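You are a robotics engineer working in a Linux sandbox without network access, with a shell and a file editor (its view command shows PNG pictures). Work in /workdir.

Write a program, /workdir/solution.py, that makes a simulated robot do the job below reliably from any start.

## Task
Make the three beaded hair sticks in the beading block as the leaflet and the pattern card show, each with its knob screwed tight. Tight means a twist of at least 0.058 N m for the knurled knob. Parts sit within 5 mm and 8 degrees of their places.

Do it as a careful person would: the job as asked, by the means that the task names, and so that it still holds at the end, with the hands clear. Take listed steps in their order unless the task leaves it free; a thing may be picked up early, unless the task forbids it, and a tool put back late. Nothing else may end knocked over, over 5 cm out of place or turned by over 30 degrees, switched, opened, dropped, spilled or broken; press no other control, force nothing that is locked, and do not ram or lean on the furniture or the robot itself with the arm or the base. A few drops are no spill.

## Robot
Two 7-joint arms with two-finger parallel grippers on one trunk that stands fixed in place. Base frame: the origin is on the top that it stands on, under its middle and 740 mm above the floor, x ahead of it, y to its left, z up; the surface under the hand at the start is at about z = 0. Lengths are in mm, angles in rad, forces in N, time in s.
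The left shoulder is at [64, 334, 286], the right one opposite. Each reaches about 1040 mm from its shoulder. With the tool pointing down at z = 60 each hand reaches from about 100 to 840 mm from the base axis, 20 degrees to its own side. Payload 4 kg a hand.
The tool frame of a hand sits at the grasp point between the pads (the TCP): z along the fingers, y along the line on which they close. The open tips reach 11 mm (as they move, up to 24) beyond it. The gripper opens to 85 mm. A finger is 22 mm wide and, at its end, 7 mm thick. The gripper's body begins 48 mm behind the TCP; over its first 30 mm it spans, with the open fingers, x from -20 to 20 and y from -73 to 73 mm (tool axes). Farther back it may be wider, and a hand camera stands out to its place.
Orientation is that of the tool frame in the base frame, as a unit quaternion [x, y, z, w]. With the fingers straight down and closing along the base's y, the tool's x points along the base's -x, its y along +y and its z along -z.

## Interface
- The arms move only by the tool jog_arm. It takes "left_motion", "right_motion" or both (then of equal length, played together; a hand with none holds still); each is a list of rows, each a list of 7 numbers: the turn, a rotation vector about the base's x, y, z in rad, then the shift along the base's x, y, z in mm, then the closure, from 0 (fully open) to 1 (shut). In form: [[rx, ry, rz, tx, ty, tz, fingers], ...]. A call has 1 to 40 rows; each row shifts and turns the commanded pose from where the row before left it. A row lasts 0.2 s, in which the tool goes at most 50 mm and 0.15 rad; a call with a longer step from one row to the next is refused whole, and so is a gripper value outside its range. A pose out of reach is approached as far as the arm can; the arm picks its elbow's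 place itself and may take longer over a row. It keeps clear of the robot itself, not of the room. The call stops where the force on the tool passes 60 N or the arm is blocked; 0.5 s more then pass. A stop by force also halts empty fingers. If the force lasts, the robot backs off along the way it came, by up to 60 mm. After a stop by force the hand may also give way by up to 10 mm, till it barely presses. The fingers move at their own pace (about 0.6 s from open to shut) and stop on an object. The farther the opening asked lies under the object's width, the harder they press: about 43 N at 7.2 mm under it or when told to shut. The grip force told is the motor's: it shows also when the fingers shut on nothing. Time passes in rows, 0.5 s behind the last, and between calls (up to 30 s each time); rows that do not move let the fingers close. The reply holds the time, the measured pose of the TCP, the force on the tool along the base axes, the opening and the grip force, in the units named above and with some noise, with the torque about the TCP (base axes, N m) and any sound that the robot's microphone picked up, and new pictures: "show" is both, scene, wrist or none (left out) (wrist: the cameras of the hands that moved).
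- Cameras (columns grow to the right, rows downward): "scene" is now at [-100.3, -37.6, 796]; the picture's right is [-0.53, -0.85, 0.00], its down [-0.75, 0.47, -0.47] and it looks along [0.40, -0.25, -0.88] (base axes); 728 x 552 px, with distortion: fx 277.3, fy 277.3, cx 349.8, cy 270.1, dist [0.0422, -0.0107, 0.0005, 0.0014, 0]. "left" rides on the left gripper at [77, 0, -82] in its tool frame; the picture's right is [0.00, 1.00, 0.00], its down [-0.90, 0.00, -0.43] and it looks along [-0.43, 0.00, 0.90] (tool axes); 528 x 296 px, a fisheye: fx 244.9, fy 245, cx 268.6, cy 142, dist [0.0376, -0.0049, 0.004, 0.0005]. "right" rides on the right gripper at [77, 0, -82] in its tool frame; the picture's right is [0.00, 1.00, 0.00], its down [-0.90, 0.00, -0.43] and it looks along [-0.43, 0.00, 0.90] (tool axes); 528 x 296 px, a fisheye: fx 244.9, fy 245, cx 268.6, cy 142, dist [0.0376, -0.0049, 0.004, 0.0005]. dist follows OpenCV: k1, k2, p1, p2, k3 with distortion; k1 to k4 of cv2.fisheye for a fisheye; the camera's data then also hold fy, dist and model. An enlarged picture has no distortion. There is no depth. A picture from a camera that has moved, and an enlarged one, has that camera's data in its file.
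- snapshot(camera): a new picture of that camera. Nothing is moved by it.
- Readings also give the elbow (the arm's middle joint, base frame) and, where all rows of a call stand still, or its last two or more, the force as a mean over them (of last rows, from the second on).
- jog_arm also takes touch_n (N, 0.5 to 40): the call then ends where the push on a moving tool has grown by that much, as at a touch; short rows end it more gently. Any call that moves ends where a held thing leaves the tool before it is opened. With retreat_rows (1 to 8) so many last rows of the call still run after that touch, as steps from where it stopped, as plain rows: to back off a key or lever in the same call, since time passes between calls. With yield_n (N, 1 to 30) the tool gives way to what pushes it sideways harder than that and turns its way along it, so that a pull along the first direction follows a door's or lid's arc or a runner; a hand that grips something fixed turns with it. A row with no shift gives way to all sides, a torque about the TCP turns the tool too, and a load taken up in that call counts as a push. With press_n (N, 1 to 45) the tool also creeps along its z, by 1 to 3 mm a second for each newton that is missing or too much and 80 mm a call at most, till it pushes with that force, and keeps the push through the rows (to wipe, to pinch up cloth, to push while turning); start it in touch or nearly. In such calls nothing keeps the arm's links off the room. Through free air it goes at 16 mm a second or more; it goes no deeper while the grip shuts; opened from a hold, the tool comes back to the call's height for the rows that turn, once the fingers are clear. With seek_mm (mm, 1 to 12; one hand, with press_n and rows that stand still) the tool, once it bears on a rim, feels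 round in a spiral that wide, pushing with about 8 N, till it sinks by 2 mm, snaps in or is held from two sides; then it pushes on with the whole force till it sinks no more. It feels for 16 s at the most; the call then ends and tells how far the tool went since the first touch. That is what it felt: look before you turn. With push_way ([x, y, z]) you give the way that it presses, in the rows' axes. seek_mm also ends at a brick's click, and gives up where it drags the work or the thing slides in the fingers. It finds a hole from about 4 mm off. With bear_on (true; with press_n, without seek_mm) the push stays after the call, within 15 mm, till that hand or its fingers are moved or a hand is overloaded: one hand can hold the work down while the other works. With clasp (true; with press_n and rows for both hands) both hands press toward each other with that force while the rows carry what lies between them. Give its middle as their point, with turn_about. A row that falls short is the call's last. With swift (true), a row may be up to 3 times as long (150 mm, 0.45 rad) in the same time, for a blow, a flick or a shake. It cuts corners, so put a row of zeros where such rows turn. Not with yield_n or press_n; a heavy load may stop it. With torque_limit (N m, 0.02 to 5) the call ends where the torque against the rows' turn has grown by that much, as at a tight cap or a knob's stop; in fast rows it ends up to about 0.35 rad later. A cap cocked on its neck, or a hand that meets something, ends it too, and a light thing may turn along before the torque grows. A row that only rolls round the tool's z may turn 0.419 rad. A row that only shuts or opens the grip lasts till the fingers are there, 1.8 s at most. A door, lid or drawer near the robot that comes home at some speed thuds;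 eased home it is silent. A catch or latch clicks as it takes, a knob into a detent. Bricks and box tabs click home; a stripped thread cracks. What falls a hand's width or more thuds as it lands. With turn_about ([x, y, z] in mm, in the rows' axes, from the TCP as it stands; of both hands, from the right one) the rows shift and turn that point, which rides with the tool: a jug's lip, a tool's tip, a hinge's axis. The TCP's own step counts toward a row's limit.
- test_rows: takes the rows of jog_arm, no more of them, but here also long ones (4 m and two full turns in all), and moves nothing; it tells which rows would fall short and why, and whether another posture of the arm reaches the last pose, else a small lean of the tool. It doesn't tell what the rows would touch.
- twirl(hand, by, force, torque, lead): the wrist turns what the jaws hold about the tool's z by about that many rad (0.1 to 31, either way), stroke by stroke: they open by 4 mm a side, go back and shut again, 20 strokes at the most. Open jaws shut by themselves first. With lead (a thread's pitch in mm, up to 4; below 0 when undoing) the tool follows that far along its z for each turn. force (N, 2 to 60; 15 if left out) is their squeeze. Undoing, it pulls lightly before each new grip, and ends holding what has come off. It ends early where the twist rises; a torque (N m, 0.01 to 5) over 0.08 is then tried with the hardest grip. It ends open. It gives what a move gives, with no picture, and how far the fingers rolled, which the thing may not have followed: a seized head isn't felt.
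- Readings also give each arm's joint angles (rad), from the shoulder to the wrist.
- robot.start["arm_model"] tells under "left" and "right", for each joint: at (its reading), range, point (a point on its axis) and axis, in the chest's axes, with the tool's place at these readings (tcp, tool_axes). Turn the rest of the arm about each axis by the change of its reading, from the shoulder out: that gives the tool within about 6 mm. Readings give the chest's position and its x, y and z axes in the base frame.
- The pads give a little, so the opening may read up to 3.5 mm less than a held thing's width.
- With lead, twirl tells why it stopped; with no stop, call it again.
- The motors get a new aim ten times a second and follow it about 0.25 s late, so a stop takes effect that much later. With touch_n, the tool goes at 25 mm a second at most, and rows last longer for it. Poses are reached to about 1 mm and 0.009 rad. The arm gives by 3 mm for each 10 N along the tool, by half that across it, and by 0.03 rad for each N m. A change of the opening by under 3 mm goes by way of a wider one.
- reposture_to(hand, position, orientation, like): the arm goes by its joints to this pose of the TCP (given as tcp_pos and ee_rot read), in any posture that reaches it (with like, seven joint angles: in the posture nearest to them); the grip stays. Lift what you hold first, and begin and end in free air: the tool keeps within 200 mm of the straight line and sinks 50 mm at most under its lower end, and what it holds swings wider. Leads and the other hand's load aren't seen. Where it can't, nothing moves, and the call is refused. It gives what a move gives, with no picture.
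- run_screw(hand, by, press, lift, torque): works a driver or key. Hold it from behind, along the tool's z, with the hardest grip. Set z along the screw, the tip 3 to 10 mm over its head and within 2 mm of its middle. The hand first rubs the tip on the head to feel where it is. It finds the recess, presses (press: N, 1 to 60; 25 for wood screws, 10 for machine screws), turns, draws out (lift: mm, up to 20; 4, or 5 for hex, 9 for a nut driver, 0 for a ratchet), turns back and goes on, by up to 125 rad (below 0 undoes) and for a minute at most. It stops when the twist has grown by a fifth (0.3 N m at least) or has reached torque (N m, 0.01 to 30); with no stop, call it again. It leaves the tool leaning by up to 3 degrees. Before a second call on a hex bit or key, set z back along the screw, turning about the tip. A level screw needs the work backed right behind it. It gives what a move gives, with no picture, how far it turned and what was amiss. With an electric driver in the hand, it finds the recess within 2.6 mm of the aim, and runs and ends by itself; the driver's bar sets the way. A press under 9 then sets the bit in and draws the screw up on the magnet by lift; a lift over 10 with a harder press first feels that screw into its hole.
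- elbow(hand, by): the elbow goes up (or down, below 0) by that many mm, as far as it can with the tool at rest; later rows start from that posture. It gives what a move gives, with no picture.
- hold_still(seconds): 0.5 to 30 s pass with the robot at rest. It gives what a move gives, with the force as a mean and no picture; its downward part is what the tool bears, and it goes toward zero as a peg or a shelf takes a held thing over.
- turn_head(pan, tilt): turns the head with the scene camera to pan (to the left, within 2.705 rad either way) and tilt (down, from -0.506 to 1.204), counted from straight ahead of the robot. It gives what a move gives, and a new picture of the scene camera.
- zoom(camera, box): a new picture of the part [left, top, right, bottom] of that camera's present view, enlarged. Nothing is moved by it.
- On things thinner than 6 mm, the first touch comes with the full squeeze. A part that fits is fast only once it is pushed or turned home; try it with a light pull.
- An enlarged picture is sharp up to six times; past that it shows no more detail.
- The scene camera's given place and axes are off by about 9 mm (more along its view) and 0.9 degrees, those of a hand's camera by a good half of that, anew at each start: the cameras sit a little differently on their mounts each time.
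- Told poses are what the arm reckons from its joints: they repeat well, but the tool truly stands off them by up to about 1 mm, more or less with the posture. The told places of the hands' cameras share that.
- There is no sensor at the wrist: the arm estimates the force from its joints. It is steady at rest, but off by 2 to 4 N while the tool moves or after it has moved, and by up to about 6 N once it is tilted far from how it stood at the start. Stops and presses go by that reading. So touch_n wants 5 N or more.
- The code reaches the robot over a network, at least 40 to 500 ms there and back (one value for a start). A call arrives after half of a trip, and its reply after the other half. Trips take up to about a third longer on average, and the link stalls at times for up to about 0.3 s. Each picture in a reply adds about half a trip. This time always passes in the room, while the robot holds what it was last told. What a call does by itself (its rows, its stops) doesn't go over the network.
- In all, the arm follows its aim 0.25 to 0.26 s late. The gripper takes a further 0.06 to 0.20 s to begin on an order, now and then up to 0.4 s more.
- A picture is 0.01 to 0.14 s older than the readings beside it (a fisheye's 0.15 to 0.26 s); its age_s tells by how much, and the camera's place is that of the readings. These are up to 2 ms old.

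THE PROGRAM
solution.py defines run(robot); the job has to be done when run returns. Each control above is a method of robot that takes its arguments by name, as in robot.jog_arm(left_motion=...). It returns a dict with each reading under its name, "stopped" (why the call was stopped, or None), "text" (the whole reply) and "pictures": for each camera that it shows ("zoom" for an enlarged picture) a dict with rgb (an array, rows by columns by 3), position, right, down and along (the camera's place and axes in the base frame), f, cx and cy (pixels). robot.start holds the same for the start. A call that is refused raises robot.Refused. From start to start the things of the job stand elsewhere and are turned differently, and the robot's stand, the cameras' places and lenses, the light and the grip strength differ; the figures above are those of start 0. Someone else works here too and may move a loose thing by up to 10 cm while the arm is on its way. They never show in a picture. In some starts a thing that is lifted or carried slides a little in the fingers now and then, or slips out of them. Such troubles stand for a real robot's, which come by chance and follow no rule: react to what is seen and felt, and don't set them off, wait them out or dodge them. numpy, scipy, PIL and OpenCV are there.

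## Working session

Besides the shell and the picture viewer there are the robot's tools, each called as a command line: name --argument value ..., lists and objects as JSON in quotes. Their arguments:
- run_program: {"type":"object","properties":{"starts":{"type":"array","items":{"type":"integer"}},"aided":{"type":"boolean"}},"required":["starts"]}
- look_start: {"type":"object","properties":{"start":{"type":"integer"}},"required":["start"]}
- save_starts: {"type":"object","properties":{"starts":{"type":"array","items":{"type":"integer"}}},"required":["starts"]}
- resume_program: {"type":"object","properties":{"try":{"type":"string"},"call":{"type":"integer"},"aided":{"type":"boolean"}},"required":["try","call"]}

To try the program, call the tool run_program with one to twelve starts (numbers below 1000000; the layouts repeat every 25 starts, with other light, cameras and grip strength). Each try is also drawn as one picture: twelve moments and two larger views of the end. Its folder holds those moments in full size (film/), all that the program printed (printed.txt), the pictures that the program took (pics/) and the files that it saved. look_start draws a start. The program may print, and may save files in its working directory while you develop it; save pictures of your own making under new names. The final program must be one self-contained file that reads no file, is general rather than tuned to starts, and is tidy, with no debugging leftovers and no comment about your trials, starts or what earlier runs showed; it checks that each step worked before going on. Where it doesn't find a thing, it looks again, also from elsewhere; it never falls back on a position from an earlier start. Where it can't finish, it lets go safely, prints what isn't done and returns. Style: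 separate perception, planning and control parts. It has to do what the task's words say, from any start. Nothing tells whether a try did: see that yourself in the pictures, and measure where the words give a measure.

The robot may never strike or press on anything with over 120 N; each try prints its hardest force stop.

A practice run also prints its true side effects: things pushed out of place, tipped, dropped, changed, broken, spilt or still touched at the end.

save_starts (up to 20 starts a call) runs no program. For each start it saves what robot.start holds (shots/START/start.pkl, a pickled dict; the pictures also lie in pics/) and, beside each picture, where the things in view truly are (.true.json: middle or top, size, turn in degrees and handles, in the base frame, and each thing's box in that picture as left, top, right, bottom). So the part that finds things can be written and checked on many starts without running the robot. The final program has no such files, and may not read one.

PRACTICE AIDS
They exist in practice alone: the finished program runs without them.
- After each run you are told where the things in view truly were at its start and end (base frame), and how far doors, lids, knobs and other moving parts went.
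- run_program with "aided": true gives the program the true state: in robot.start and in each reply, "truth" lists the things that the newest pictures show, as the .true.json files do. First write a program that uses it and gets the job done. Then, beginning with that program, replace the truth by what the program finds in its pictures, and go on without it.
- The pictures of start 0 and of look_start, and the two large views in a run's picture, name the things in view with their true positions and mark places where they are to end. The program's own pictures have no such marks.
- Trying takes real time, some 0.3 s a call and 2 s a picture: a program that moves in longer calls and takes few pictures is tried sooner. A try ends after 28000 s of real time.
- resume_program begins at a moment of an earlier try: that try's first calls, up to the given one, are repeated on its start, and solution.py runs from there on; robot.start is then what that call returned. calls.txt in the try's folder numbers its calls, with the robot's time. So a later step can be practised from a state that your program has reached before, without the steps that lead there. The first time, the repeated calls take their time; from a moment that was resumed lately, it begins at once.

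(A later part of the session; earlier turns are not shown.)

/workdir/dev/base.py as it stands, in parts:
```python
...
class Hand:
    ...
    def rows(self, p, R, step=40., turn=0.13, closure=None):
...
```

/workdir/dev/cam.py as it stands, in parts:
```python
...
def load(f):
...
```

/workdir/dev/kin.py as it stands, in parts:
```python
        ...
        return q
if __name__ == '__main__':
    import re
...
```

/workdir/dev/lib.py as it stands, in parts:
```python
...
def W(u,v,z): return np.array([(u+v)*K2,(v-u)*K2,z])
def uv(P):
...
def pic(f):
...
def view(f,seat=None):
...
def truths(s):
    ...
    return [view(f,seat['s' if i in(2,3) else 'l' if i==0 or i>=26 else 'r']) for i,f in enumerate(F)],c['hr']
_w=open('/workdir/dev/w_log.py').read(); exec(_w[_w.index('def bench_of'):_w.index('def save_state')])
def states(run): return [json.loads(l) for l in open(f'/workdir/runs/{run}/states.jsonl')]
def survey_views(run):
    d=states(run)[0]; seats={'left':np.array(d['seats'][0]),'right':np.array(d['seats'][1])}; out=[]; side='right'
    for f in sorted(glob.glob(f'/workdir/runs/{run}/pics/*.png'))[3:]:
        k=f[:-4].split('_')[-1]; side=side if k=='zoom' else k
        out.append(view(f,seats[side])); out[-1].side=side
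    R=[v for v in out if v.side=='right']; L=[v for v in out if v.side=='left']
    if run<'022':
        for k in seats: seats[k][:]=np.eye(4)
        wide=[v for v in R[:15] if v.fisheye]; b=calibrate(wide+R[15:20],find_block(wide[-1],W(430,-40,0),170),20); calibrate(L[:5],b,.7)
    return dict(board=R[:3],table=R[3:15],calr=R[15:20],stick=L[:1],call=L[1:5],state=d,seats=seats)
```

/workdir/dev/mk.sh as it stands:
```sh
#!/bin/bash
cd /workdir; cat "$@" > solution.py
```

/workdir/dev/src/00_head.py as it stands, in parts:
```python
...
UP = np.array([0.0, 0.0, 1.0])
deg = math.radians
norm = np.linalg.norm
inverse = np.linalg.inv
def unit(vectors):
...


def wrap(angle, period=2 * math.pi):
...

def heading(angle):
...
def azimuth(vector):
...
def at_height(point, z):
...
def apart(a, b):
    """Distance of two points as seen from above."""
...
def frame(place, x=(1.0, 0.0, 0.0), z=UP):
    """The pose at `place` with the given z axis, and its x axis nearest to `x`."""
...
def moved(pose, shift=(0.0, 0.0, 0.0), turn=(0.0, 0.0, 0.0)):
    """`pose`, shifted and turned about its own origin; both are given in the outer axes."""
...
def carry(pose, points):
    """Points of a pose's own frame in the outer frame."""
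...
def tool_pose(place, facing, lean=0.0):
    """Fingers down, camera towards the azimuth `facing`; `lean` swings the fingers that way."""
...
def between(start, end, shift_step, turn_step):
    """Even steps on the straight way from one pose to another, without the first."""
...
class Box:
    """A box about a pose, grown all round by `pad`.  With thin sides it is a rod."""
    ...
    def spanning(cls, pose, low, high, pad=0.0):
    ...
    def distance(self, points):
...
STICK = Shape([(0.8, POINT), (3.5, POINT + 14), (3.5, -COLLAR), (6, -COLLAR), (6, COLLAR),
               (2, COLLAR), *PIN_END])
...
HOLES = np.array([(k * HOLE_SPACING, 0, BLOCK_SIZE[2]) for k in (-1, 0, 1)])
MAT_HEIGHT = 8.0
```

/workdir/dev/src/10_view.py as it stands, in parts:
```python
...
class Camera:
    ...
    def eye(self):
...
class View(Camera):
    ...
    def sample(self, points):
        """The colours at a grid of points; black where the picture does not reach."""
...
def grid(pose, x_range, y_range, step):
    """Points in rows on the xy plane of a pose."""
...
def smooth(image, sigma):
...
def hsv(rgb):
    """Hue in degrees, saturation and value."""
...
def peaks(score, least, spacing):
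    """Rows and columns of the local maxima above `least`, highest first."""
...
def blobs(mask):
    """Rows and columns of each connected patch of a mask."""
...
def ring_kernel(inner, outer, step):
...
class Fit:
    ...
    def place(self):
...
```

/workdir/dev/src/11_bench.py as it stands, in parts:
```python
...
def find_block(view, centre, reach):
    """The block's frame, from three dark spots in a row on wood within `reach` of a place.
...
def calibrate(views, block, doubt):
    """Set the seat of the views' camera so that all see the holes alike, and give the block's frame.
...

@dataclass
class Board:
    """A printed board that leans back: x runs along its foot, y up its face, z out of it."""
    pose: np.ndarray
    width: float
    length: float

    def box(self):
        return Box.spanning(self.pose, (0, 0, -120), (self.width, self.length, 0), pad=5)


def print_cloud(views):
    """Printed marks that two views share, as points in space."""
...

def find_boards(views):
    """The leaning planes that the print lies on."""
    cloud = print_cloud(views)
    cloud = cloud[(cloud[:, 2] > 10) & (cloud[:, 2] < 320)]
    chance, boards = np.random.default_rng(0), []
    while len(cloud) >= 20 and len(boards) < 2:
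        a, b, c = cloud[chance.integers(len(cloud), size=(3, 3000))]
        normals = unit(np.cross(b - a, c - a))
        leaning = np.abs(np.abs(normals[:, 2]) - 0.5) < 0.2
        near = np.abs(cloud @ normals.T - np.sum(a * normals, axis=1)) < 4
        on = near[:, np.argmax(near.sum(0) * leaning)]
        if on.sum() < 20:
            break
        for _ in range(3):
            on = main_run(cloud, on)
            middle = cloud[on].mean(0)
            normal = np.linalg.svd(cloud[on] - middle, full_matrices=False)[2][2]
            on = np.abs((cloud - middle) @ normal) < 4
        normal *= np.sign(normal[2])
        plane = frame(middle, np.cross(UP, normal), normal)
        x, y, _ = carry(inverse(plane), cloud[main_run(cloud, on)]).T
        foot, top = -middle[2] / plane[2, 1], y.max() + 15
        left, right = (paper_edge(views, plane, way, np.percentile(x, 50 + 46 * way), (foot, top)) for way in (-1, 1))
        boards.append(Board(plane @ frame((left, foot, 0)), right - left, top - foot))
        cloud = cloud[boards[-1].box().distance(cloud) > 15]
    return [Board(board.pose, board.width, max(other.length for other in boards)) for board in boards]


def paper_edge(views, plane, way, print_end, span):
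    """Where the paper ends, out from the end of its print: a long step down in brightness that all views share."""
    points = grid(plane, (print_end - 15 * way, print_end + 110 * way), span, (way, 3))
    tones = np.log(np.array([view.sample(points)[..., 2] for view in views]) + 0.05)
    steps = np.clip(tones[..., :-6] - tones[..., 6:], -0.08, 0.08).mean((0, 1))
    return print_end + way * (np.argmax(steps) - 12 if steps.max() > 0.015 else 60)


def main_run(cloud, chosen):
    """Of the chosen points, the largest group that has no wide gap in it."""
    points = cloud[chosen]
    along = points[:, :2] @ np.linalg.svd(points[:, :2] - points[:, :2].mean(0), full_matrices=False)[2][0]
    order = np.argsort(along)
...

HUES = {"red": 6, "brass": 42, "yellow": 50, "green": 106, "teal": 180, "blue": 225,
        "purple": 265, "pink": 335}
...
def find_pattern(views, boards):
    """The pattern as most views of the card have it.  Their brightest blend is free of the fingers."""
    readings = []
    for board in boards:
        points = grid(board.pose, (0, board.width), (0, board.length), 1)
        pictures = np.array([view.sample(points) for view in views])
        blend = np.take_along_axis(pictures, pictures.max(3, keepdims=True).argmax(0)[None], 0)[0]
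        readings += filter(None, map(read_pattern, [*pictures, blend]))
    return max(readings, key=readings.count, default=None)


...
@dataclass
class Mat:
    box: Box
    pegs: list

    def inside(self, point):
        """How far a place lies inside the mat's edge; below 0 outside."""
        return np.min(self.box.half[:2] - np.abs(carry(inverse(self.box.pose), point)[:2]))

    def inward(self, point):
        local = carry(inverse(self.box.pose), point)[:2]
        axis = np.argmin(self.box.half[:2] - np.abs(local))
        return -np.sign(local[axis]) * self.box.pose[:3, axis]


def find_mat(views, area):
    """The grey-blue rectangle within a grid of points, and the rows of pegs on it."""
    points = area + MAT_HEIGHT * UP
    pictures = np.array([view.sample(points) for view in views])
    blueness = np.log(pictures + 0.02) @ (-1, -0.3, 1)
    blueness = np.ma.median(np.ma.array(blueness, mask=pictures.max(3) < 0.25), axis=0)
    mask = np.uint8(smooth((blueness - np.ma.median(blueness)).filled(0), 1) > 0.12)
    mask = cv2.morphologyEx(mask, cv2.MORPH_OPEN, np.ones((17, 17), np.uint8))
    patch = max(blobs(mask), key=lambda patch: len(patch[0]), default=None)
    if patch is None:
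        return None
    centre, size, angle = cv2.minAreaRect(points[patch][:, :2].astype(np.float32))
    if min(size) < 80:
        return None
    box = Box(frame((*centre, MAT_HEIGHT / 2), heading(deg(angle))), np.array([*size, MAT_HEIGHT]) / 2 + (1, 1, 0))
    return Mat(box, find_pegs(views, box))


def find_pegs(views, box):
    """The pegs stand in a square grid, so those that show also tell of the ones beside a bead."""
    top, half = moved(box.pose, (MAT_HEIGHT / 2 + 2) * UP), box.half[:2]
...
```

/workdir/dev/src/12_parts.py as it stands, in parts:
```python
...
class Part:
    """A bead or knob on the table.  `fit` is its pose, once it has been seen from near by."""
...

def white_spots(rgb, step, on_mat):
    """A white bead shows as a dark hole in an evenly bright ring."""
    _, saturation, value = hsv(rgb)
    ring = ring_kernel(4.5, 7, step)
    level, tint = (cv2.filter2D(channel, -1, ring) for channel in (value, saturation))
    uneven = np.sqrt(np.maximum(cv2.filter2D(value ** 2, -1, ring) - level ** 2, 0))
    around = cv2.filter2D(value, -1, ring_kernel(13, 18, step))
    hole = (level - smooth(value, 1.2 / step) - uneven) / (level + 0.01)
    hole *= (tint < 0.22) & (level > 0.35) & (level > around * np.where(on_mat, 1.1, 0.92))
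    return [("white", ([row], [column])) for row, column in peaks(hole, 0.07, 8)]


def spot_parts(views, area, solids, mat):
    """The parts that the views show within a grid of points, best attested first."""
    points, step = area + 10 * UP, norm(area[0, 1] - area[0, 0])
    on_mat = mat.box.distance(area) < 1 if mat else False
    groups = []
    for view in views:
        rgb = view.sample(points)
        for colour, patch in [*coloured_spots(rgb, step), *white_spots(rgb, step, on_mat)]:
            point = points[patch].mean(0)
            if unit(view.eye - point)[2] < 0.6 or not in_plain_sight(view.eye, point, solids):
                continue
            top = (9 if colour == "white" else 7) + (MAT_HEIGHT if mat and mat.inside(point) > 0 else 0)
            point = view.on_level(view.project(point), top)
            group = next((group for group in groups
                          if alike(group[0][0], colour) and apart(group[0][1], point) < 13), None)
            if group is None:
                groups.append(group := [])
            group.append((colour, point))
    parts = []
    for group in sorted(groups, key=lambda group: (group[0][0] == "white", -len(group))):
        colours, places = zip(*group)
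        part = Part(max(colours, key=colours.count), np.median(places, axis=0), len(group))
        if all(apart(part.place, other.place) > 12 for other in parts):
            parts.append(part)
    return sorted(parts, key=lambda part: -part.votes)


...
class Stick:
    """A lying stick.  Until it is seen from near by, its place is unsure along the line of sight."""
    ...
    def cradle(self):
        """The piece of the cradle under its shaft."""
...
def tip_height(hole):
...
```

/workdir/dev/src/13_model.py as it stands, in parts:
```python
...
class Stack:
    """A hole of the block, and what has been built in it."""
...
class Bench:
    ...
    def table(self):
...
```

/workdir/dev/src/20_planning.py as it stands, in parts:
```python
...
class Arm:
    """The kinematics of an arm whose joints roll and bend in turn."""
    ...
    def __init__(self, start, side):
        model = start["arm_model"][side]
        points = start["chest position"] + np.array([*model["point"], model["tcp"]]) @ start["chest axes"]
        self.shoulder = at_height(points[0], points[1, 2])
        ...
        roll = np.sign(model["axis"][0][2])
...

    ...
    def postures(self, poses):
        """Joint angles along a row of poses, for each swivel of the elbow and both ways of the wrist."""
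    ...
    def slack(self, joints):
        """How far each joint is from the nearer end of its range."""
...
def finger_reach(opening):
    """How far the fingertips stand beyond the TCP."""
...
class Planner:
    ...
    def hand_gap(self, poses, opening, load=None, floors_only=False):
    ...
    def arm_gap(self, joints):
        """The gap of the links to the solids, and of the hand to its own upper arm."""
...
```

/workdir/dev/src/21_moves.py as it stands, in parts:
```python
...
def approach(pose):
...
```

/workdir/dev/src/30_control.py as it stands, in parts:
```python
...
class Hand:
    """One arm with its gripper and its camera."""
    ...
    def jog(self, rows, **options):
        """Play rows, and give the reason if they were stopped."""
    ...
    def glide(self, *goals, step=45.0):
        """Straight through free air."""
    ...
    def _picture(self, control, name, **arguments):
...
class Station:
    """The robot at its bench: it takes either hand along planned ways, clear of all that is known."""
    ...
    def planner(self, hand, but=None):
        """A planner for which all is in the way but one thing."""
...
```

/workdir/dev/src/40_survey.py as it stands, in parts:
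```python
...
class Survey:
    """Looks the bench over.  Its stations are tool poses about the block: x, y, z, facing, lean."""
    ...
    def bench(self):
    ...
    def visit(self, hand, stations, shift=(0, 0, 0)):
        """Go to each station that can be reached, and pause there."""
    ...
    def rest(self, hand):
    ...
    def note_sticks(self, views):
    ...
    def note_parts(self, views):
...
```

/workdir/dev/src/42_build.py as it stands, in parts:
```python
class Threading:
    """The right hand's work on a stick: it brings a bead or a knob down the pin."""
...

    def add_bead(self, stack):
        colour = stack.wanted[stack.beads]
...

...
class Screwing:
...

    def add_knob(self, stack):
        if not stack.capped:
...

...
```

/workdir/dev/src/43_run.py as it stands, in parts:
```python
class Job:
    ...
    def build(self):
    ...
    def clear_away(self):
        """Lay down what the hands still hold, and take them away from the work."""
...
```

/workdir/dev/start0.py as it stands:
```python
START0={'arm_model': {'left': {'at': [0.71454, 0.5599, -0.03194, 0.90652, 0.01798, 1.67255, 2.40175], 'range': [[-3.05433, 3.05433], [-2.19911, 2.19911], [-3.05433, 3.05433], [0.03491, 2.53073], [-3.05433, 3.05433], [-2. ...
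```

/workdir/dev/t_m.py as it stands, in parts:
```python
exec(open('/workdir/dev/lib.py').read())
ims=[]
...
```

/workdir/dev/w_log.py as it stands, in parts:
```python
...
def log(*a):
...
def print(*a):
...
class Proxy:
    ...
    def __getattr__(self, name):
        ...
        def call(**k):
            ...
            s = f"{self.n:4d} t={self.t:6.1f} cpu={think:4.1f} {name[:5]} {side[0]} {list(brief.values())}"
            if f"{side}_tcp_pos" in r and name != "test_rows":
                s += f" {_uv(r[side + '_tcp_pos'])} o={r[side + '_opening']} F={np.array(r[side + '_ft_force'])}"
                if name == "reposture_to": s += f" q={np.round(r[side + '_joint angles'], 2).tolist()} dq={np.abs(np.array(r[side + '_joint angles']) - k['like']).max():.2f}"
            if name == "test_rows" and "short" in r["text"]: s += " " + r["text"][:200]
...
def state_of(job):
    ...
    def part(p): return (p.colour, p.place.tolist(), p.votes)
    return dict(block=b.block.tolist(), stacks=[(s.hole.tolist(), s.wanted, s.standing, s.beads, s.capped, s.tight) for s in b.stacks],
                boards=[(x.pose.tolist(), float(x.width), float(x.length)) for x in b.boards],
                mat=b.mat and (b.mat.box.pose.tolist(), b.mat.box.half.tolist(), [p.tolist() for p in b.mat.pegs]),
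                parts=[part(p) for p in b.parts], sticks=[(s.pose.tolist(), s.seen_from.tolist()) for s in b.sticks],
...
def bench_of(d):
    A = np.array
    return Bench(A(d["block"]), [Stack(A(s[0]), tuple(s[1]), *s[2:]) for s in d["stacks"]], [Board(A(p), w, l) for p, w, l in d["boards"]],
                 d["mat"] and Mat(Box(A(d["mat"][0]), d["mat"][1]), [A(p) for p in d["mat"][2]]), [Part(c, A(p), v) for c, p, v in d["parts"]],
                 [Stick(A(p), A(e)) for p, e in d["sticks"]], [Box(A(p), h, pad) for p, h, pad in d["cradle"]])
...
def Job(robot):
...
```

View /workdir/dev/m.png

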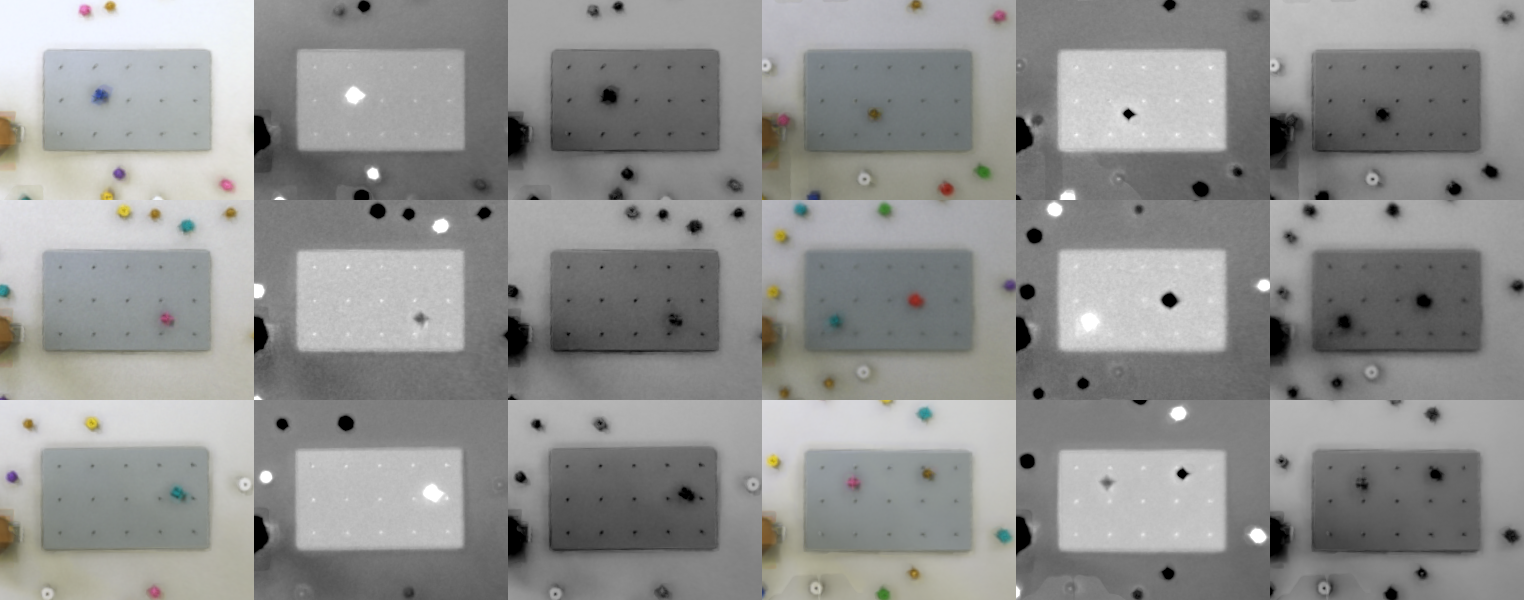

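```bash
cd /workdir; python - <<'EOF'
p='dev/src/11_bench.py'; s=open(p).read()
a=s.index('def find_boards(views):'); b=s.index('HUES = {')
s=s[:a]+'''def find_boards(views):
    """The leaflet and the card: each a leaning plane that print lies on, between two edges of paper."""
    cloud = print_cloud(views)
    cloud = cloud[(cloud[:, 2] > 10) & (cloud[:, 2] < 320)]
    chance, boards = np.random.default_rng(0), []
    widths = list(BOARD_WIDTHS)
    while widths and len(cloud) >= 20:
        a, b, c = cloud[chance.integers(len(cloud), size=(3, 3000))]
        normals = unit(np.cross(b - a, c - a))
        leaning = np.abs(np.abs(normals[:, 2]) - 0.5) < 0.2
        near = np.abs(cloud @ normals.T - np.sum(a * normals, axis=1)) < 4
        on = near[:, np.argmax(near.sum(0) * leaning)]
        for _ in range(3):
            if on.sum() < 20:
                return boards
            plane = plane_of(cloud[on])
            x, _, off = carry(inverse(plane), cloud).T
            left, width = paper_span(views, plane, x[on], widths)
            on = (np.abs(off) < 4) & (x > left) & (x < left + width)
        boards.append(Board(plane @ frame((left, 0, 0)), width))
        widths.remove(width)
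        cloud = cloud[boards[-1].box().distance(cloud) > 15]
    return boards


def plane_of(points):
    """The leaning plane through points, with its origin and its x axis on the table."""
    middle = points.mean(0)
    normal = np.linalg.svd(points - middle, full_matrices=False)[2][2]
    normal *= np.sign(normal[2])
    plane = frame(middle, np.cross(UP, normal), normal)
    return plane @ frame((0, -middle[2] / plane[2, 1], 0))


def paper_span(views, plane, marks, widths):
    """The left edge and the width of a sheet: brightness steps up at one side and down at the other."""
    start = marks.min() - max(widths)
    points = grid(plane, (start, marks.max() + max(widths)), (0, BOARD_LENGTH), (1, 3))
    tones = np.log(np.array([view.sample(points)[..., 2] for view in views]) + 0.05)
    rise = np.clip(tones[..., 6:] - tones[..., :-6], -0.08, 0.08).mean((0, 1))
    spans = []
    for width in widths:
        lefts = start + 3 + np.arange(len(rise) - width)
        covered = np.mean(np.abs(marks[:, None] - lefts - width / 2) < width / 2, axis=0)
        scores = rise[:-width] - rise[width:] + 0.05 * covered
        spans.append((scores.max(), lefts[scores.argmax()], width))
    return max(spans)[1:]


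'''+s[b:]
s=s.replace('''    width: float
    length: float
''','''    width: int
''').replace("(self.width, self.length, 0), pad=5)","(self.width, BOARD_LENGTH, 0), pad=6)").replace("(0, board.length), 1)","(0, BOARD_LENGTH), 1)")
a=s.index('@dataclass\nclass Mat:')
s=s[:a]+'''class Mat:
    """The pegged mat, from its frame on the table."""

    def __init__(self, pose):
        self.pose, self.half = pose, MAT_SIZE / 2
        self.box = Box.spanning(pose, (*-self.half, 0), (*self.half, MAT_HEIGHT), pad=0.3)
        ticks = (np.arange(PEG_SPACING / 2 - half, half, PEG_SPACING) for half in self.half)
        self.pegs = [carry(pose, (x, y, MAT_HEIGHT + 2)) for x, y in itertools.product(*ticks)]

    def inside(self, point):
        """How far a place lies inside the mat's edge; below 0 outside."""
        return np.min(self.half - np.abs(carry(inverse(self.pose), point)[:2]))

    def inward(self, point):
        local = carry(inverse(self.pose), point)[:2]
        axis = np.argmin(self.half - np.abs(local))
        return -np.sign(local[axis]) * self.pose[:3, axis]


def find_mat(views, area):
    """The grey-blue rectangle of the mat's size within a grid of points."""
    points = area + MAT_HEIGHT * UP
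    pictures = np.array([view.sample(points) for view in views])
    blueness = np.log(pictures + 0.02) @ (-1, -0.3, 1)
    blueness = np.ma.median(np.ma.array(blueness, mask=pictures.max(3) < 0.25), axis=0)
    blueness = smooth((blueness - np.ma.median(blueness)).filled(0), 1)
    found = [(15, None)]
    for level in np.arange(0.03, 0.2, 0.01):
        for patch in blobs(cv2.morphologyEx(np.uint8(blueness > level), cv2.MORPH_OPEN, np.ones((17, 17), np.uint8))):
            centre, size, angle = cv2.minAreaRect(points[patch][:, :2].astype(np.float32))
            pose = frame((*centre, 0), heading(deg(angle + 90 * (size[1] > size[0]))))
            found.append((norm(sorted(size, reverse=True) - MAT_SIZE), Mat(pose)))
    return min(found, key=lambda entry: entry[0])[1]
'''
open(p,'w').write(s)
p='dev/src/00_head.py'; s=open(p).read()
s=s.replace("MAT_HEIGHT = 8.0","MAT_SIZE, MAT_HEIGHT, PEG_SPACING = np.array([250.0, 150.0]), 8.0, 50.0\nBOARD_WIDTHS, BOARD_LENGTH = (420, 260), 312")
open(p,'w').write(s)
p='dev/src/12_parts.py'; s=open(p).read()
a=s.index('def white_spots('); b=s.index('def spot_parts')
s=s[:a]+'''def white_spots(rgb, step, on_mat):
    """A white bead shows as a dark hole in a ring that is bright all round."""
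    _, saturation, value = hsv(rgb)
    ring, value = ring_kernel(5, 6.5, step), smooth(value, 1 / step)
    level, tint = (cv2.filter2D(channel, -1, ring) for channel in (value, saturation))
    around = cv2.filter2D(value, -1, ring_kernel(13, 18, step))
    hole = (cv2.erode(value, np.uint8(ring > 0)) - value) / (level + 0.01)
    hole *= (tint < 0.22) & (level > 0.35) & (level > around * np.where(on_mat, 1.1, 0.92))
    return [("white", ([row], [column])) for row, column in peaks(hole, 0.05, 8)]


'''+s[b:]
open(p,'w').write(s)
p='dev/w_log.py'; s=open(p).read()
s=s.replace("[(x.pose.tolist(), float(x.width), float(x.length)) for x in b.boards]","[(x.pose.tolist(), int(x.width)) for x in b.boards]")
s=s.replace("mat=b.mat and (b.mat.box.pose.tolist(), b.mat.box.half.tolist(), [p.tolist() for p in b.mat.pegs])","mat=b.mat and b.mat.pose.tolist()")
s=s.replace("[Board(A(p), w, l) for p, w, l in d[\"boards\"]]","[Board(A(x[0]), x[1]) for x in d[\"boards\"]]")
s=s.replace('d["mat"] and Mat(Box(A(d["mat"][0]), d["mat"][1]), [A(p) for p in d["mat"][2]])','Mat(A(d["mat"])) if d["mat"] and len(d["mat"]) == 4 else None')
open(p,'w').write(s)
p='dev/lib.py'; s=open(p).read()
a=s.index('def survey_views')
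s=s[:a]+'''def survey_views(run):
    seats={'left':np.eye(4),'right':np.eye(4)}; out=[]; side='right'
    for f in sorted(glob.glob(f'/workdir/runs/{run}/pics/*.png'))[3:]:
        k=f[:-4].split('_')[-1]; side=side if k=='zoom' else k
        out.append(view(f,seats[side])); out[-1].side=side
    R=[v for v in out if v.side=='right']; L=[v for v in out if v.side=='left']
    wide=[v for v in R[:15] if v.fisheye]; b=calibrate(wide+R[15:20],find_block(wide[-1],W(430,-40,0),170),20)
    if L: calibrate(L[:5],b,.7)
    return dict(board=R[:3],table=R[3:15],calr=R[15:20],stick=L[:1],call=L[1:5],seats=seats,block=b)
exec(open('/workdir/dev/start0.py').read())
SURVEYS={**{s:f'021_start{s}' for s in range(4)},**{s:f'022_start{s}' for s in range(4,12)}}
'''
open(p,'w').write(s)
EOF
cat > dev/t_sv2.py <<'EOF'
exec(open('/workdir/dev/lib.py').read())
class FakeHand:
    def __init__(s,side): s.arm=Arm(START0,side)
class FakeStation: left=FakeHand('left'); right=FakeHand('right')
for s in map(int,sys.argv[1:]):
    S=survey_views(SURVEYS[s]); st=FakeStation(); sv=Survey(st); b=st.bench=Bench(S['block']); t=time.time()
    b.boards=find_boards(S['board']); pat=find_pattern(S['board'],b.boards)
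    b.stacks=[Stack(at_height(h,50),w) for h,w in zip(carry(b.block,HOLES),pat or [()]*3)]
    sv.note_sticks(S['stick']+S['table']); b.cradle=[x.cradle() for x in b.sticks]; sv.note_parts(S['table'])
    pickle.dump(dict(block=b.block,stacks=[(x.hole,x.wanted) for x in b.stacks],boards=[(x.pose,x.width) for x in b.boards],mat=b.mat.pose,parts=[(p.colour,p.place,p.votes) for p in b.parts],sticks=[(x.pose,x.seen_from) for x in b.sticks]),open(f'dev/bench{s}.pkl','wb'))
    T=[t for t in truths(s) if t['name'].split()[-1] in('bead','knob')]
    print('==',s,pat and pat[0][0],'sticks z',[round(x.pose[2,3]) for x in b.sticks],'boards',[(uv(x.pose[:3,3]).round()[:2].tolist(),x.width) for x in b.boards], 'mat',uv(b.mat.pose[:3,3]).round(1)[:2],uv(b.mat.pose[:3,0])[1].round(3),round(time.time()-t,1))
    out=[]
    for p in b.parts:
        t=min(T,key=lambda t:apart(t['centre'],p.place)); e=apart(t['centre'],p.place)
        if p.colour=='white' or e>=12 or p.votes<4: out.append(f"{p.colour}{p.votes}"+(f":{t['name'][:3]}{e:.0f}" if e<12 else f"@{uv(p.place)[:2].round().astype(int).tolist()}"))
    print('  ',len(b.parts),' '.join(out),'missed',[(t['name'],uv(t['centre']).round().tolist()) for t in T if min(apart(t['centre'],p.place) for p in b.parts)>12])
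EOF
python dev/t_sv2.py 0 1 2 3 4 5 > dev/o1.txt & python dev/t_sv2.py 6 7 8 9 10 11; wait; cat dev/o1.txt
```

```text
== 6 teal sticks z [8, 20, 19] boards [([477.0, 188.0], 260), ([-26.0, 57.0], 420)] mat [718.3 -88.7] -0.001 7.6
   16 white9:dis1 brass8@[660, 24] brass7@[597, -161] white6:dis1 white2@[371, -292] missed []
== 7 teal sticks z [19, 25, 18] boards [([574.0, 116.0], 260), ([60.0, 147.0], 420)] mat [718.5 -91.9] 0.0 7.7
   16 brass8@[695, -232] brass6@[491, 49] white5:dis2 white4:dis2 white2@[366, -294] missed []
== 8 teal sticks z [19, 19, 20] boards [([81.0, 144.0], 420), ([544.0, 133.0], 260)] mat [719.3 -89.4] 0.0 19.2
   16 brass8@[406, -94] white7:dis1 white7:dis0 brass5@[629, 75] white2@[818, -40] missed []
== 9 teal sticks z [7, 13, 18] boards [([455.0, 181.0], 260), ([-24.0, 54.0], 420)] mat [717.7 -88.5] -0.001 6.5
   16 brass8@[760, -232] brass8@[504, -176] white8:dis2 white6:dis2 yellow3:hex2 white2@[768, -39] missed []
== 10 teal sticks z [18, 21, 19] boards [([506.0, 166.0], 260), ([26.0, 143.0], 420)] mat [719.  -90.7] -0.009 6.2
   15 brass9@[816, 11] white6:dis1 brass5@[469, 19] white5:dis1 missed []
== 11 teal sticks z [19, 19, 18] boards [([559.0, 115.0], 260), ([89.0, 113.0], 420)] mat [719.3 -90.9] 0.0 5.4
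   15 white8:dis1 white8:dis2 brass7@[903, -44] brass5@[574, 84] missed []
== 0 teal sticks z [21, 20, 20] boards [([26.0, 109.0], 420), ([586.0, 105.0], 260)] mat [718.8 -90.2] -0.0 6.9
   16 brass8@[576, -225] brass8@[717, -216] white7:dis2 white7:dis1 white2@[818, -41] missed []
== 1 teal sticks z [21, 19, 20] boards [([583.0, 71.0], 260), ([53.0, 110.0], 420)] mat [717.8 -90.8] 0.0 8.5
   16 white8:dis1 brass7@[888, -121] brass6@[716, 34] white6:dis0 white2@[816, -41] missed []
== 2 teal sticks z [23, 20, 20] boards [([558.0, 140.0], 260), ([68.0, 88.0], 420)] mat [716.2 -91.3] -0.001 5.6
   16 brass9@[454, -93] brass8@[573, -204] white7:dis3 white6:dis2 brass2:knu2 brass1@[739, -322] missed []
== 3 teal sticks z [13, 18, 16] boards [([67.0, 117.0], 420), ([560.0, 117.0], 260)] mat [716.6 -90. ] -0.001 7.6
   16 brass9@[776, -130] brass8@[757, 20] white6:dis2 white4:dis2 white2@[815, -40] missed []
== 4 teal sticks z [19, 20, 19] boards [([62.0, 72.0], 420), ([572.0, 103.0], 260)] mat [718.  -90.2] -0.001 6.4
   18 brass8@[515, -165] white8:dis1 brass7@[875, -221] white6:dis1 brass1@[760, -326] brass1@[746, -308] brass1@[724, -293] missed []
== 5 teal sticks z [21, 20, 21] boards [([587.0, 92.0], 260), ([36.0, 188.0], 420)] mat [717.5 -89.9] -0.003 5.9
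   17 brass8@[629, 35] brass7@[800, -247] white7:dis1 white7:dis0 white2@[374, -292] brass1@[549, -36] missed []
```

```bash
cd /workdir
cat > dev/mock.py <<'EOF'
exec(open('/workdir/dev/lib.py').read())
import types, traceback
time.sleep=lambda s:None
class Refused(Exception): pass
class MockRobot:
    Refused=Refused
    def __init__(s):
        s.start=dict(START0); s.arm={k:Arm(START0,k) for k in('left','right')}; s.fine={k:Arm(START0,k) for k in('left','right')}
        for a in s.fine.values(): a.SWIVELS=np.arange(-1.5,1.5,.02)[:,None]
        s.q={k:np.array(START0['arm_model'][k]['at']) for k in s.arm}; s.pose={k:s.arm[k].place(s.q[k])[2][0] for k in s.arm}; s.open={k:85. for k in s.arm}; s.t=0; s.notes=[]
        s.start.update(s.reply()); s.start['pictures']={k:pic(f'/workdir/start0/pics/000_{k}') for k in s.arm}
        for k in s.arm:
            c=s.pose[k]@frame((77,0,-82),(0,1,0),(-.43,0,.9)); s.start['pictures'][k].update(position=c[:3,3],right=c[:3,0],along=c[:3,2])
    def reply(s):
        r={'stopped':None,'t':s.t}
        for k in s.arm: r.update({k+'_ee_rot':Rotation.from_matrix(s.pose[k][:3,:3]).as_quat(),k+'_tcp_pos':s.pose[k][:3,3].copy(),k+'_joint angles':s.q[k].copy(),k+'_opening':s.open[k]})
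        return r
    def follow(s,k,rows):
        p,q,P=s.pose[k],s.q[k],[]
        for r in rows:
            g=moved(p,r[3:6],r[:3]); P+=between(p,g,40,.3); p=g
        a=s.fine[k]; J=a.postures(np.array(P)); ok=True
        for i in range(len(P)):
            c=J[:,i]; d=np.sum((c-q)**2,1)+1e3*(a.slack(c).min(1)<0); q2=c[np.argmin(d)]; ok&=d.min()<4; q=q2
        return p,q,ok
    def jog_arm(s,left_motion=None,right_motion=None,**o):
        k='left' if left_motion else 'right'; rows=np.array(left_motion or right_motion); assert len(rows)<=40
        assert norm(rows[:,3:6],axis=1).max()<=50 and (norm(rows[:,:3],axis=1).max()<=.15 or np.abs(rows[:,:2]).max()<1e-6)
        s.pose[k],s.q[k],ok=s.follow(k,rows); s.open[k]=85*(1-rows[-1,6]) if rows[-1,6]<1 else s.width[k]; s.t+=.2*len(rows)+.8
        if not ok: s.notes.append('jog limit '+k)
        return s.reply()
    def test_rows(s,left_motion=None,right_motion=None):
        return {'text':'ok' if s.follow('left' if left_motion else 'right',np.array(left_motion or right_motion))[2] else 'short'}
    def reposture_to(s,hand,position,orientation,like):
        s.t+=1.5+3*np.abs(np.array(like)-s.q[hand]).max(); s.q[hand]=np.array(like); p=np.eye(4); p[:3,:3]=Rotation.from_quat(orientation).as_matrix(); p[:3,3]=position; s.pose[hand]=p; return s.reply()
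    def hold_still(s,seconds): return s.reply()
    def twirl(s,**k): s.open['right']=21; return {**s.reply(),'stopped':'twist'}
    width={'left':12,'right':14}
def load_bench(s):
    d=pickle.load(open(f'/workdir/dev/bench{s}.pkl','rb'))
    b=Bench(d['block'],[Stack(*x) for x in d['stacks']],[Board(*x) for x in d['boards']],Mat(d['mat']),[Part(*x) for x in d['parts'] if x[2]>2 or (x[0]=='brass' and x[2]>1)],[Stick(*x) for x in d['sticks']])
    b.cradle=[x.cradle() for x in b.sticks]; return b
TRUE={}
def true_fit(part,mat):
    if part not in TRUE:
        z=MAT_HEIGHT*(mat.inside(part.place)>0); sh=part.shape; rng=np.random.default_rng(int(part.place[0]*10))
        lying=rng.random()<LYING and part.votes<100
        TRUE[part]=Fit(sh,frame(at_height(part.place,z+sh.width/2),UP,heading(rng.random()*6.28)) if lying else frame(at_height(part.place,z+sh.height/2),heading(rng.random()*6.28)),1,1)
    return TRUE[part]
LYING=0
def measure_part(part,views,mat): return part.colour,true_fit(part,mat)
def measure_stick(st,views): return frame(W(191.5,min((-32,-80,-128),key=lambda v:abs(v-uv(st.pose[:3,3])[1])),20),UP,W(1,0,0))
def measure_held(shape,e,tool,view): return Fit(shape,e,1,1)
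def measure_held_stick(e,tool,views): return Fit(STICK,e,1,1)
def measure_tip(view,hole,bare): return at_height(hole,tip_height(hole))+(3,-3,0)
Hand._picture=lambda s,*a,**k: types.SimpleNamespace(told=s.pose@s.mount,eye=(s.pose@s.mount)[:3,3])
Hand.enlarge=lambda s,*a: s._picture()
Hand.look=lambda s: s._picture()
Survey.note_parts_around=lambda *a:None
Threading.is_on_top=lambda *a:True
def _grip(s,least,most): s.robot.width[s.side]=most; s.jog([[0,0,0,0,0,0,1]]); return True
Hand.grip=_grip
_reach=Station.reach; TRACE=[]
def reach(s,hand,plans,stage=0,but=None):
    t=time.time(); t0=s.robot.t; who=sys._getframe(1).f_code.co_name
    try: p=_reach(s,hand,plans,stage,but)
    except Blocked: TRACE.append(f'{who}:BLOCKED[{time.time()-t:.1f}]'); raise
    e=p.way[-1] if who!='insert' else p.way[2]; pl=s.planner(hand,but)
    lean=math.degrees(math.atan2(e[2,0],-e[2,2])); face=math.degrees(wrap(azimuth(e[:3,0]*math.cos(deg(lean))+e[:3,2]*math.sin(deg(lean)))-azimuth(s.bench.block[:3,0])))
    TRACE.append(f'{who}:f{face:.0f} l{lean:.0f} c{p.cost:.0f} g{pl.hand_gap(e,p.opening):.0f} z{e[2,3]:.0f} {s.robot.t-t0:.0f}s'+(f' [cpu{time.time()-t:.1f}]' if time.time()-t>1.5 else ''))
    return p
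Station.reach=reach
_persist=persist
def persist(station,step,tries):
    TRACE.clear(); name=getattr(step,'func',step).__name__; st=getattr(step,'args',[None])[0]; t0=station.robot.t; tag=''
    if name in('add_bead','add_knob'):
        c=st.wanted[st.beads] if name=='add_bead' else 'brass'; p=max([p for p in station.bench.parts if p.colour==c],key=lambda p:p.votes); tag=f'{c}@{uv(p.place)[:2].round().astype(int).tolist()}'
    try: return _persist(station,step,tries)
    finally:
        if VERBOSE or any('BLOCKED' in x for x in TRACE) or station.robot.notes: print(f'  {name} {st and round(uv(st.hole)[0])} {tag} {station.robot.t-t0:.0f}s |',' | '.join(TRACE),set(station.robot.notes) or '')
        station.robot.notes.clear()
VERBOSE=True
def simulate(b):
    robot=MockRobot(); job=Job(robot); job.station.bench=b
    def run():
        for h in(job.station.left,job.station.right): h.glide(moved(h.aim,40*UP)); job.survey.rest(h)
        list(job.survey.visit(job.station.left,Survey.HOLE_STATIONS['left'][-1:]))
    job.survey.run=run
    try: job.build()
    except Trouble as e: print('GAVE UP',e)
    job.clear_away(); return job
if __name__=='__main__':
    VERBOSE=sys.argv[1]=='v'
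    for s in map(int,sys.argv[2:]):
        t=time.time(); print('== layout',s); job=simulate(load_bench(s)); print('   sim',round(job.station.robot.t),'cpu',round(time.time()-t))
EOF
python dev/mock.py v 0 2>&1 | cut -c1-400
```

```text
== layout 0
  run None  26s | go_to:f0 l0 c2 g40 z430 10s | go_to:f-90 l-30 c2 g40 z240 7s | go_to:f55 l10 c2 g40 z150 7s 
  stand 506  36s | take:f-0 l0 c7 g3 z35 6s | take:f-0 l-0 c7 g3 z35 1s | take:f-0 l-0 c7 g3 z35 1s | go_to:f-90 l-30 c0 g40 z240 1s | insert:f-0 l90 c3 g22 z116 11s | insert:f-0 l90 c1 g22 z116 1s 
  stand 431  43s | take:f-0 l-10 c4 g9 z35 13s [cpu2.1] | take:f-0 l-10 c1 g8 z35 1s | take:f-0 l-10 c2 g8 z35 1s | go_to:f-90 l-30 c0 g40 z240 1s | insert:f-23 l80 c3 g28 z119 11s | insert:f-23 l80 c1 g28 z119 1s 
  stand 356  45s | take:f-1 l-10 c3 g17 z36 13s [cpu1.7] | take:f-0 l-10 c1 g16 z35 1s | take:f-0 l-10 c1 g16 z35 1s | go_to:f-90 l-30 c0 g40 z240 1s | insert:f-30 l80 c5 g17 z119 12s | insert:f-30 l80 c3 g17 z119 1s 
  add_bead 356 teal@[680, 30] 28s | take:f15 l0 c2 g20 z37 5s | take:f-33 l0 c1 g9 z26 3s | take:f-33 l0 c1 g9 z26 1s | come_over:f-45 l0 c12 g26 z163 4s 
  add_bead 431 purple@[528, -254] 33s | take:f-105 l0 c3 g13 z37 6s | take:f-105 l0 c3 g9 z26 4s | take:f-105 l0 c3 g9 z26 1s | come_over:f-30 l0 c2 g23 z139 3s 
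  add_bead 506 white@[399, -159] 53s | take:f-15 l-35 c10 g20 z39 5s | take:f-15 l-35 c13 g9 z28 2s [cpu4.4] | take:f15 l-25 c13 g9 z28 2s [cpu4.2] | put_down:f15 l-25 c1 g10 z29 7s | take:f15 l0 c1 g17 z34 3s | take:f15 l0 c2 g9 z26 2s | take:f-0 l0 c2 g9 z26 1s | come_over:f-15 l0 c1 g38 z139 1s 
  add_bead 356 white@[601, -31] 25s | take:f-15 l0 c1 g10 z47 2s | take:f-30 l0 c4 g6 z34 2s | take:f-30 l0 c4 g6 z34 1s | come_over:f-0 l0 c5 g40 z161 3s 
  add_bead 431 yellow@[580, -64] 26s | take:f-45 l0 c3 g5 z37 4s | take:f-8 l0 c7 g2 z26 2s | take:f-8 l0 c7 g2 z26 1s | come_over:f0 l0 c2 g32 z153 2s 
  add_bead 506 blue@[723, 52] 32s | take:f-45 l0 c2 g20 z37 8s | take:f-25 l0 c1 g9 z26 2s | take:f-25 l0 c1 g9 z26 1s | come_over:f-45 l0 c1 g23 z148 3s 
  add_bead 356 pink@[504, -98] 29s | take:f-75 l-20 c10 g12 z37 5s | take:f-60 l0 c7 g5 z26 6s [cpu1.6] | take:f-60 l0 c7 g5 z26 1s [cpu1.6] | come_over:f-15 l0 c2 g37 z162 2s 
  add_bead 431 teal@[393, 47] 27s | take:f15 l0 c2 g14 z37 4s | take:f-3 l0 c3 g9 z26 5s | take:f-3 l0 c3 g9 z26 1s | come_over:f-45 l0 c1 g27 z165 2s 
  add_bead 506 green@[482, -201] 53s | take:f-45 l-20 c9 g18 z37 6s | take:f-14 l-12 c11 g7 z28 4s | take:f46 l-12 c11 g7 z28 2s | put_down:f105 l-12 c1 g10 z28 7s | take:f105 l0 c1 g19 z36 2s | take:f96 l0 c1 g9 z26 1s | take:f96 l0 c1 g9 z26 1s | come_over:f60 l0 c1 g17 z162 2s 
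  add_bead 356 yellow@[909, -152] 29s | take:f45 l0 c2 g20 z37 6s | take:f63 l0 c1 g9 z26 1s | take:f63 l0 c1 g9 z26 1s | come_over:f120 l0 c3 g24 z176 6s 
trying again: the right hand has no way to where it is needed
trying again: the right hand has no way to where it is needed
trying again: the right hand has no way to where it is needed
trying again: the right hand has no way to where it is needed
trying again: the right hand has no way to where it is needed
trying again: the right hand has no way to where it is needed
trying again: the right hand has no way to where it is needed
  add_bead 431 red@[293, -111] 12s | take:f105 l-20 c21 g39 z197 5s | take:BLOCKED[3.6] | take:f105 l-20 c20 g37 z194 1s | take:BLOCKED[3.6] | take:f105 l-20 c20 g37 z194 1s | take:BLOCKED[3.9] | take:f105 l-20 c20 g37 z194 1s | take:BLOCKED[3.8] | take:f105 l-20 c20 g37 z194 1s | take:BLOCKED[3.8] | take:f105 l-20 c20 g37 z194 1s | take:BLOCKED[3.6] | take:f105 l-20 c20 g37 z194 1s | take:BLOCKED
GAVE UP the right hand has no way to where it is needed
   sim 521 cpu 70
```

```bash
cd /workdir; cat > dev/t_g.py <<'EOF'
src_=open('/workdir/dev/mock.py').read(); exec(src_[:src_.index("if __name__")])
s=int(sys.argv[1]); u,v=map(float,sys.argv[2:4])
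b=load_bench(s); robot=MockRobot(); job=Job(robot); st=job.station; st.bench=b
b.sticks=[]
for x in b.stacks: x.standing=True
job.survey.rest(st.left)
part=min(b.parts,key=lambda p:apart(p.place,W(u,v,0))); print(part.colour,uv(part.place))
fit=true_fit(part,b.mat); pl=st.planner(st.right,part)
print('lean ',*[f'{l:9d}' for l in (-48,-36,-25,-12,12,25,36,48,58,68)])
for f in range(0,360,15):
    row=[]
    for l in (-48,-36,-25,-12,12,25,36,48,58,68):
        tool=tool_pose(fit.place,deg(f-45),deg(l))@frame((np.sign(l)*6,0,2-finger_reach(19)))
        out=[]
        for way in ([tool],approach(tool)):
            P=[way[0]]
            for a,c in zip(way,way[1:]): P+=between(a,c,25,.2)
            rows=pl.arm.postures(np.array(P)); sl=pl.arm.slack(rows).min(1); us=np.nonzero(sl.min(1)>.025)[0]
            g=pl.hand_gap(P,26); ag=max([pl.arm_gap(rows[k]) for k in us[:12]],default=None)
            out.append('  . ' if ag is None else f'{min(g,9):2.0f}'+('a ' if ag<6 else '  ') if g>0 else ' x  ')
        row.append('|'+''.join(out))
    print(f'{f:4d} ',*row)
EOF
python dev/t_g.py 0 293 -111
```

```text
red [ 293.42 -110.52    7.  ]
lean        -48       -36       -25       -12        12        25        36        48        58        68
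   0  | x   x   |  .   .  |  .   .  |  .   .  |  .   .  |  .   .  |  .   .  |  .   .  | x   x   | x   x  
  15  | x   x   |  .   .  |  .   .  |  .   .  |  .   .  |  .   .  |  .   .  |  .   .  | x   x   | x   x  
  30  | x   x   | x   x   |  .   .  |  .   .  |  .   .  |  .   .  |  .   .  |  .   .  | x   x   | x   x  
  45  | x   x   | x   x   |  .   .  |  .   .  |  .   .  |  .   .  |  .   .  |  .   .  |  .   .  | x   x  
  60  | x   x   | x   x   |  .   .  |  .   .  |  .   .  |  .   .  |  .   .  |  .   .  |  .   .  | x   x  
  75  | x   x   | x   x   |  .   .  |  .   .  |  .   .  |  .   .  |  .   .  |  .   .  |  .   .  | x   x  
  90  | x   x   | x   x   |  .   .  |  .   .  |  .   .  |  .   .  |  .   .  |  .   .  |  .   .  | x   x  
 105  | x   x   | x   x   |  .   .  |  .   .  |  .   .  |  .   .  |  .   .  |  .   .  |  .   .  | x   x  
 120  | x   x   | x   x   |  .   .  |  .   .  |  .   .  |  .   .  |  .   .  |  .   .  |  .   .  | x   x  
 135  | x   x   |  .   .  |  .   .  |  .   .  |  .   .  |  .   .  |  .   .  |  .   .  | x   x   | x   x  
 150  | x   x   |  .   .  |  .   .  |  .   .  |  .   .  |  .   .  |  .   .  |  .   .  | x   x   | x   x  
 165  | x   x   |  .   .  |  .   .  |  .   .  |  .   .  |  .   .  |  .   .  | x   x   | x   x   | x   x  
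 180  |  .   .  |  .   .  |  .   .  |  .   .  |  .   .  |  .   .  |  .   .  | x   x   | x   x   | x   x  
 195  |  .   .  |  .   .  |  .   .  |  .   .  |  .   .  |  .   .  |  .   .  | x   x   | x   x   | x   x  
 210  |  .   .  |  .   .  |  .   .  |  .   .  |  .   .  |  .   .  | x   x   | x   x   | x   x   | x   x  
 225  |  .   .  |  .   .  |  .   .  |  .   .  |  .   .  |  .   .  | x   x   | x   x   | x   x   | x   x  
 240  |  .   .  |  .   .  |  .   .  |  .   .  |  .   .  |  .   .  | x   x   | x   x   | x   x   | x   x  
 255  |  .   .  |  .   .  |  .   .  |  .   .  |  .   .  |  .   .  | x   x   | x   x   | x   x   | x   x  
 270  |  .   .  |  .   .  |  .   .  |  .   .  |  .   .  |  .   .  | x   x   | x   x   | x   x   | x   x  
 285  |  .   .  |  .   .  |  .   .  |  .   .  |  .   .  |  .   .  | x   x   | x   x   | x   x   | x   x  
 300  |  .   .  |  .   .  |  .   .  |  .   .  |  .   .  |  .   .  | x   x   | x   x   | x   x   | x   x  
 315  |  .   .  |  .   .  |  .   .  |  .   .  |  .   .  |  .   .  |  .   .  | 6   6   | 3   2   | x   x  
 330  |  .   .  |  .   .  |  .   .  |  .   .  |  .   .  |  .   .  |  .   .  | x   x   | x   x   | x   x  
 345  | x   x   |  .   .  |  .   .  |  .   .  |  .   .  |  .   .  |  .   .  | x   x   | x   x   | x   x  
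```

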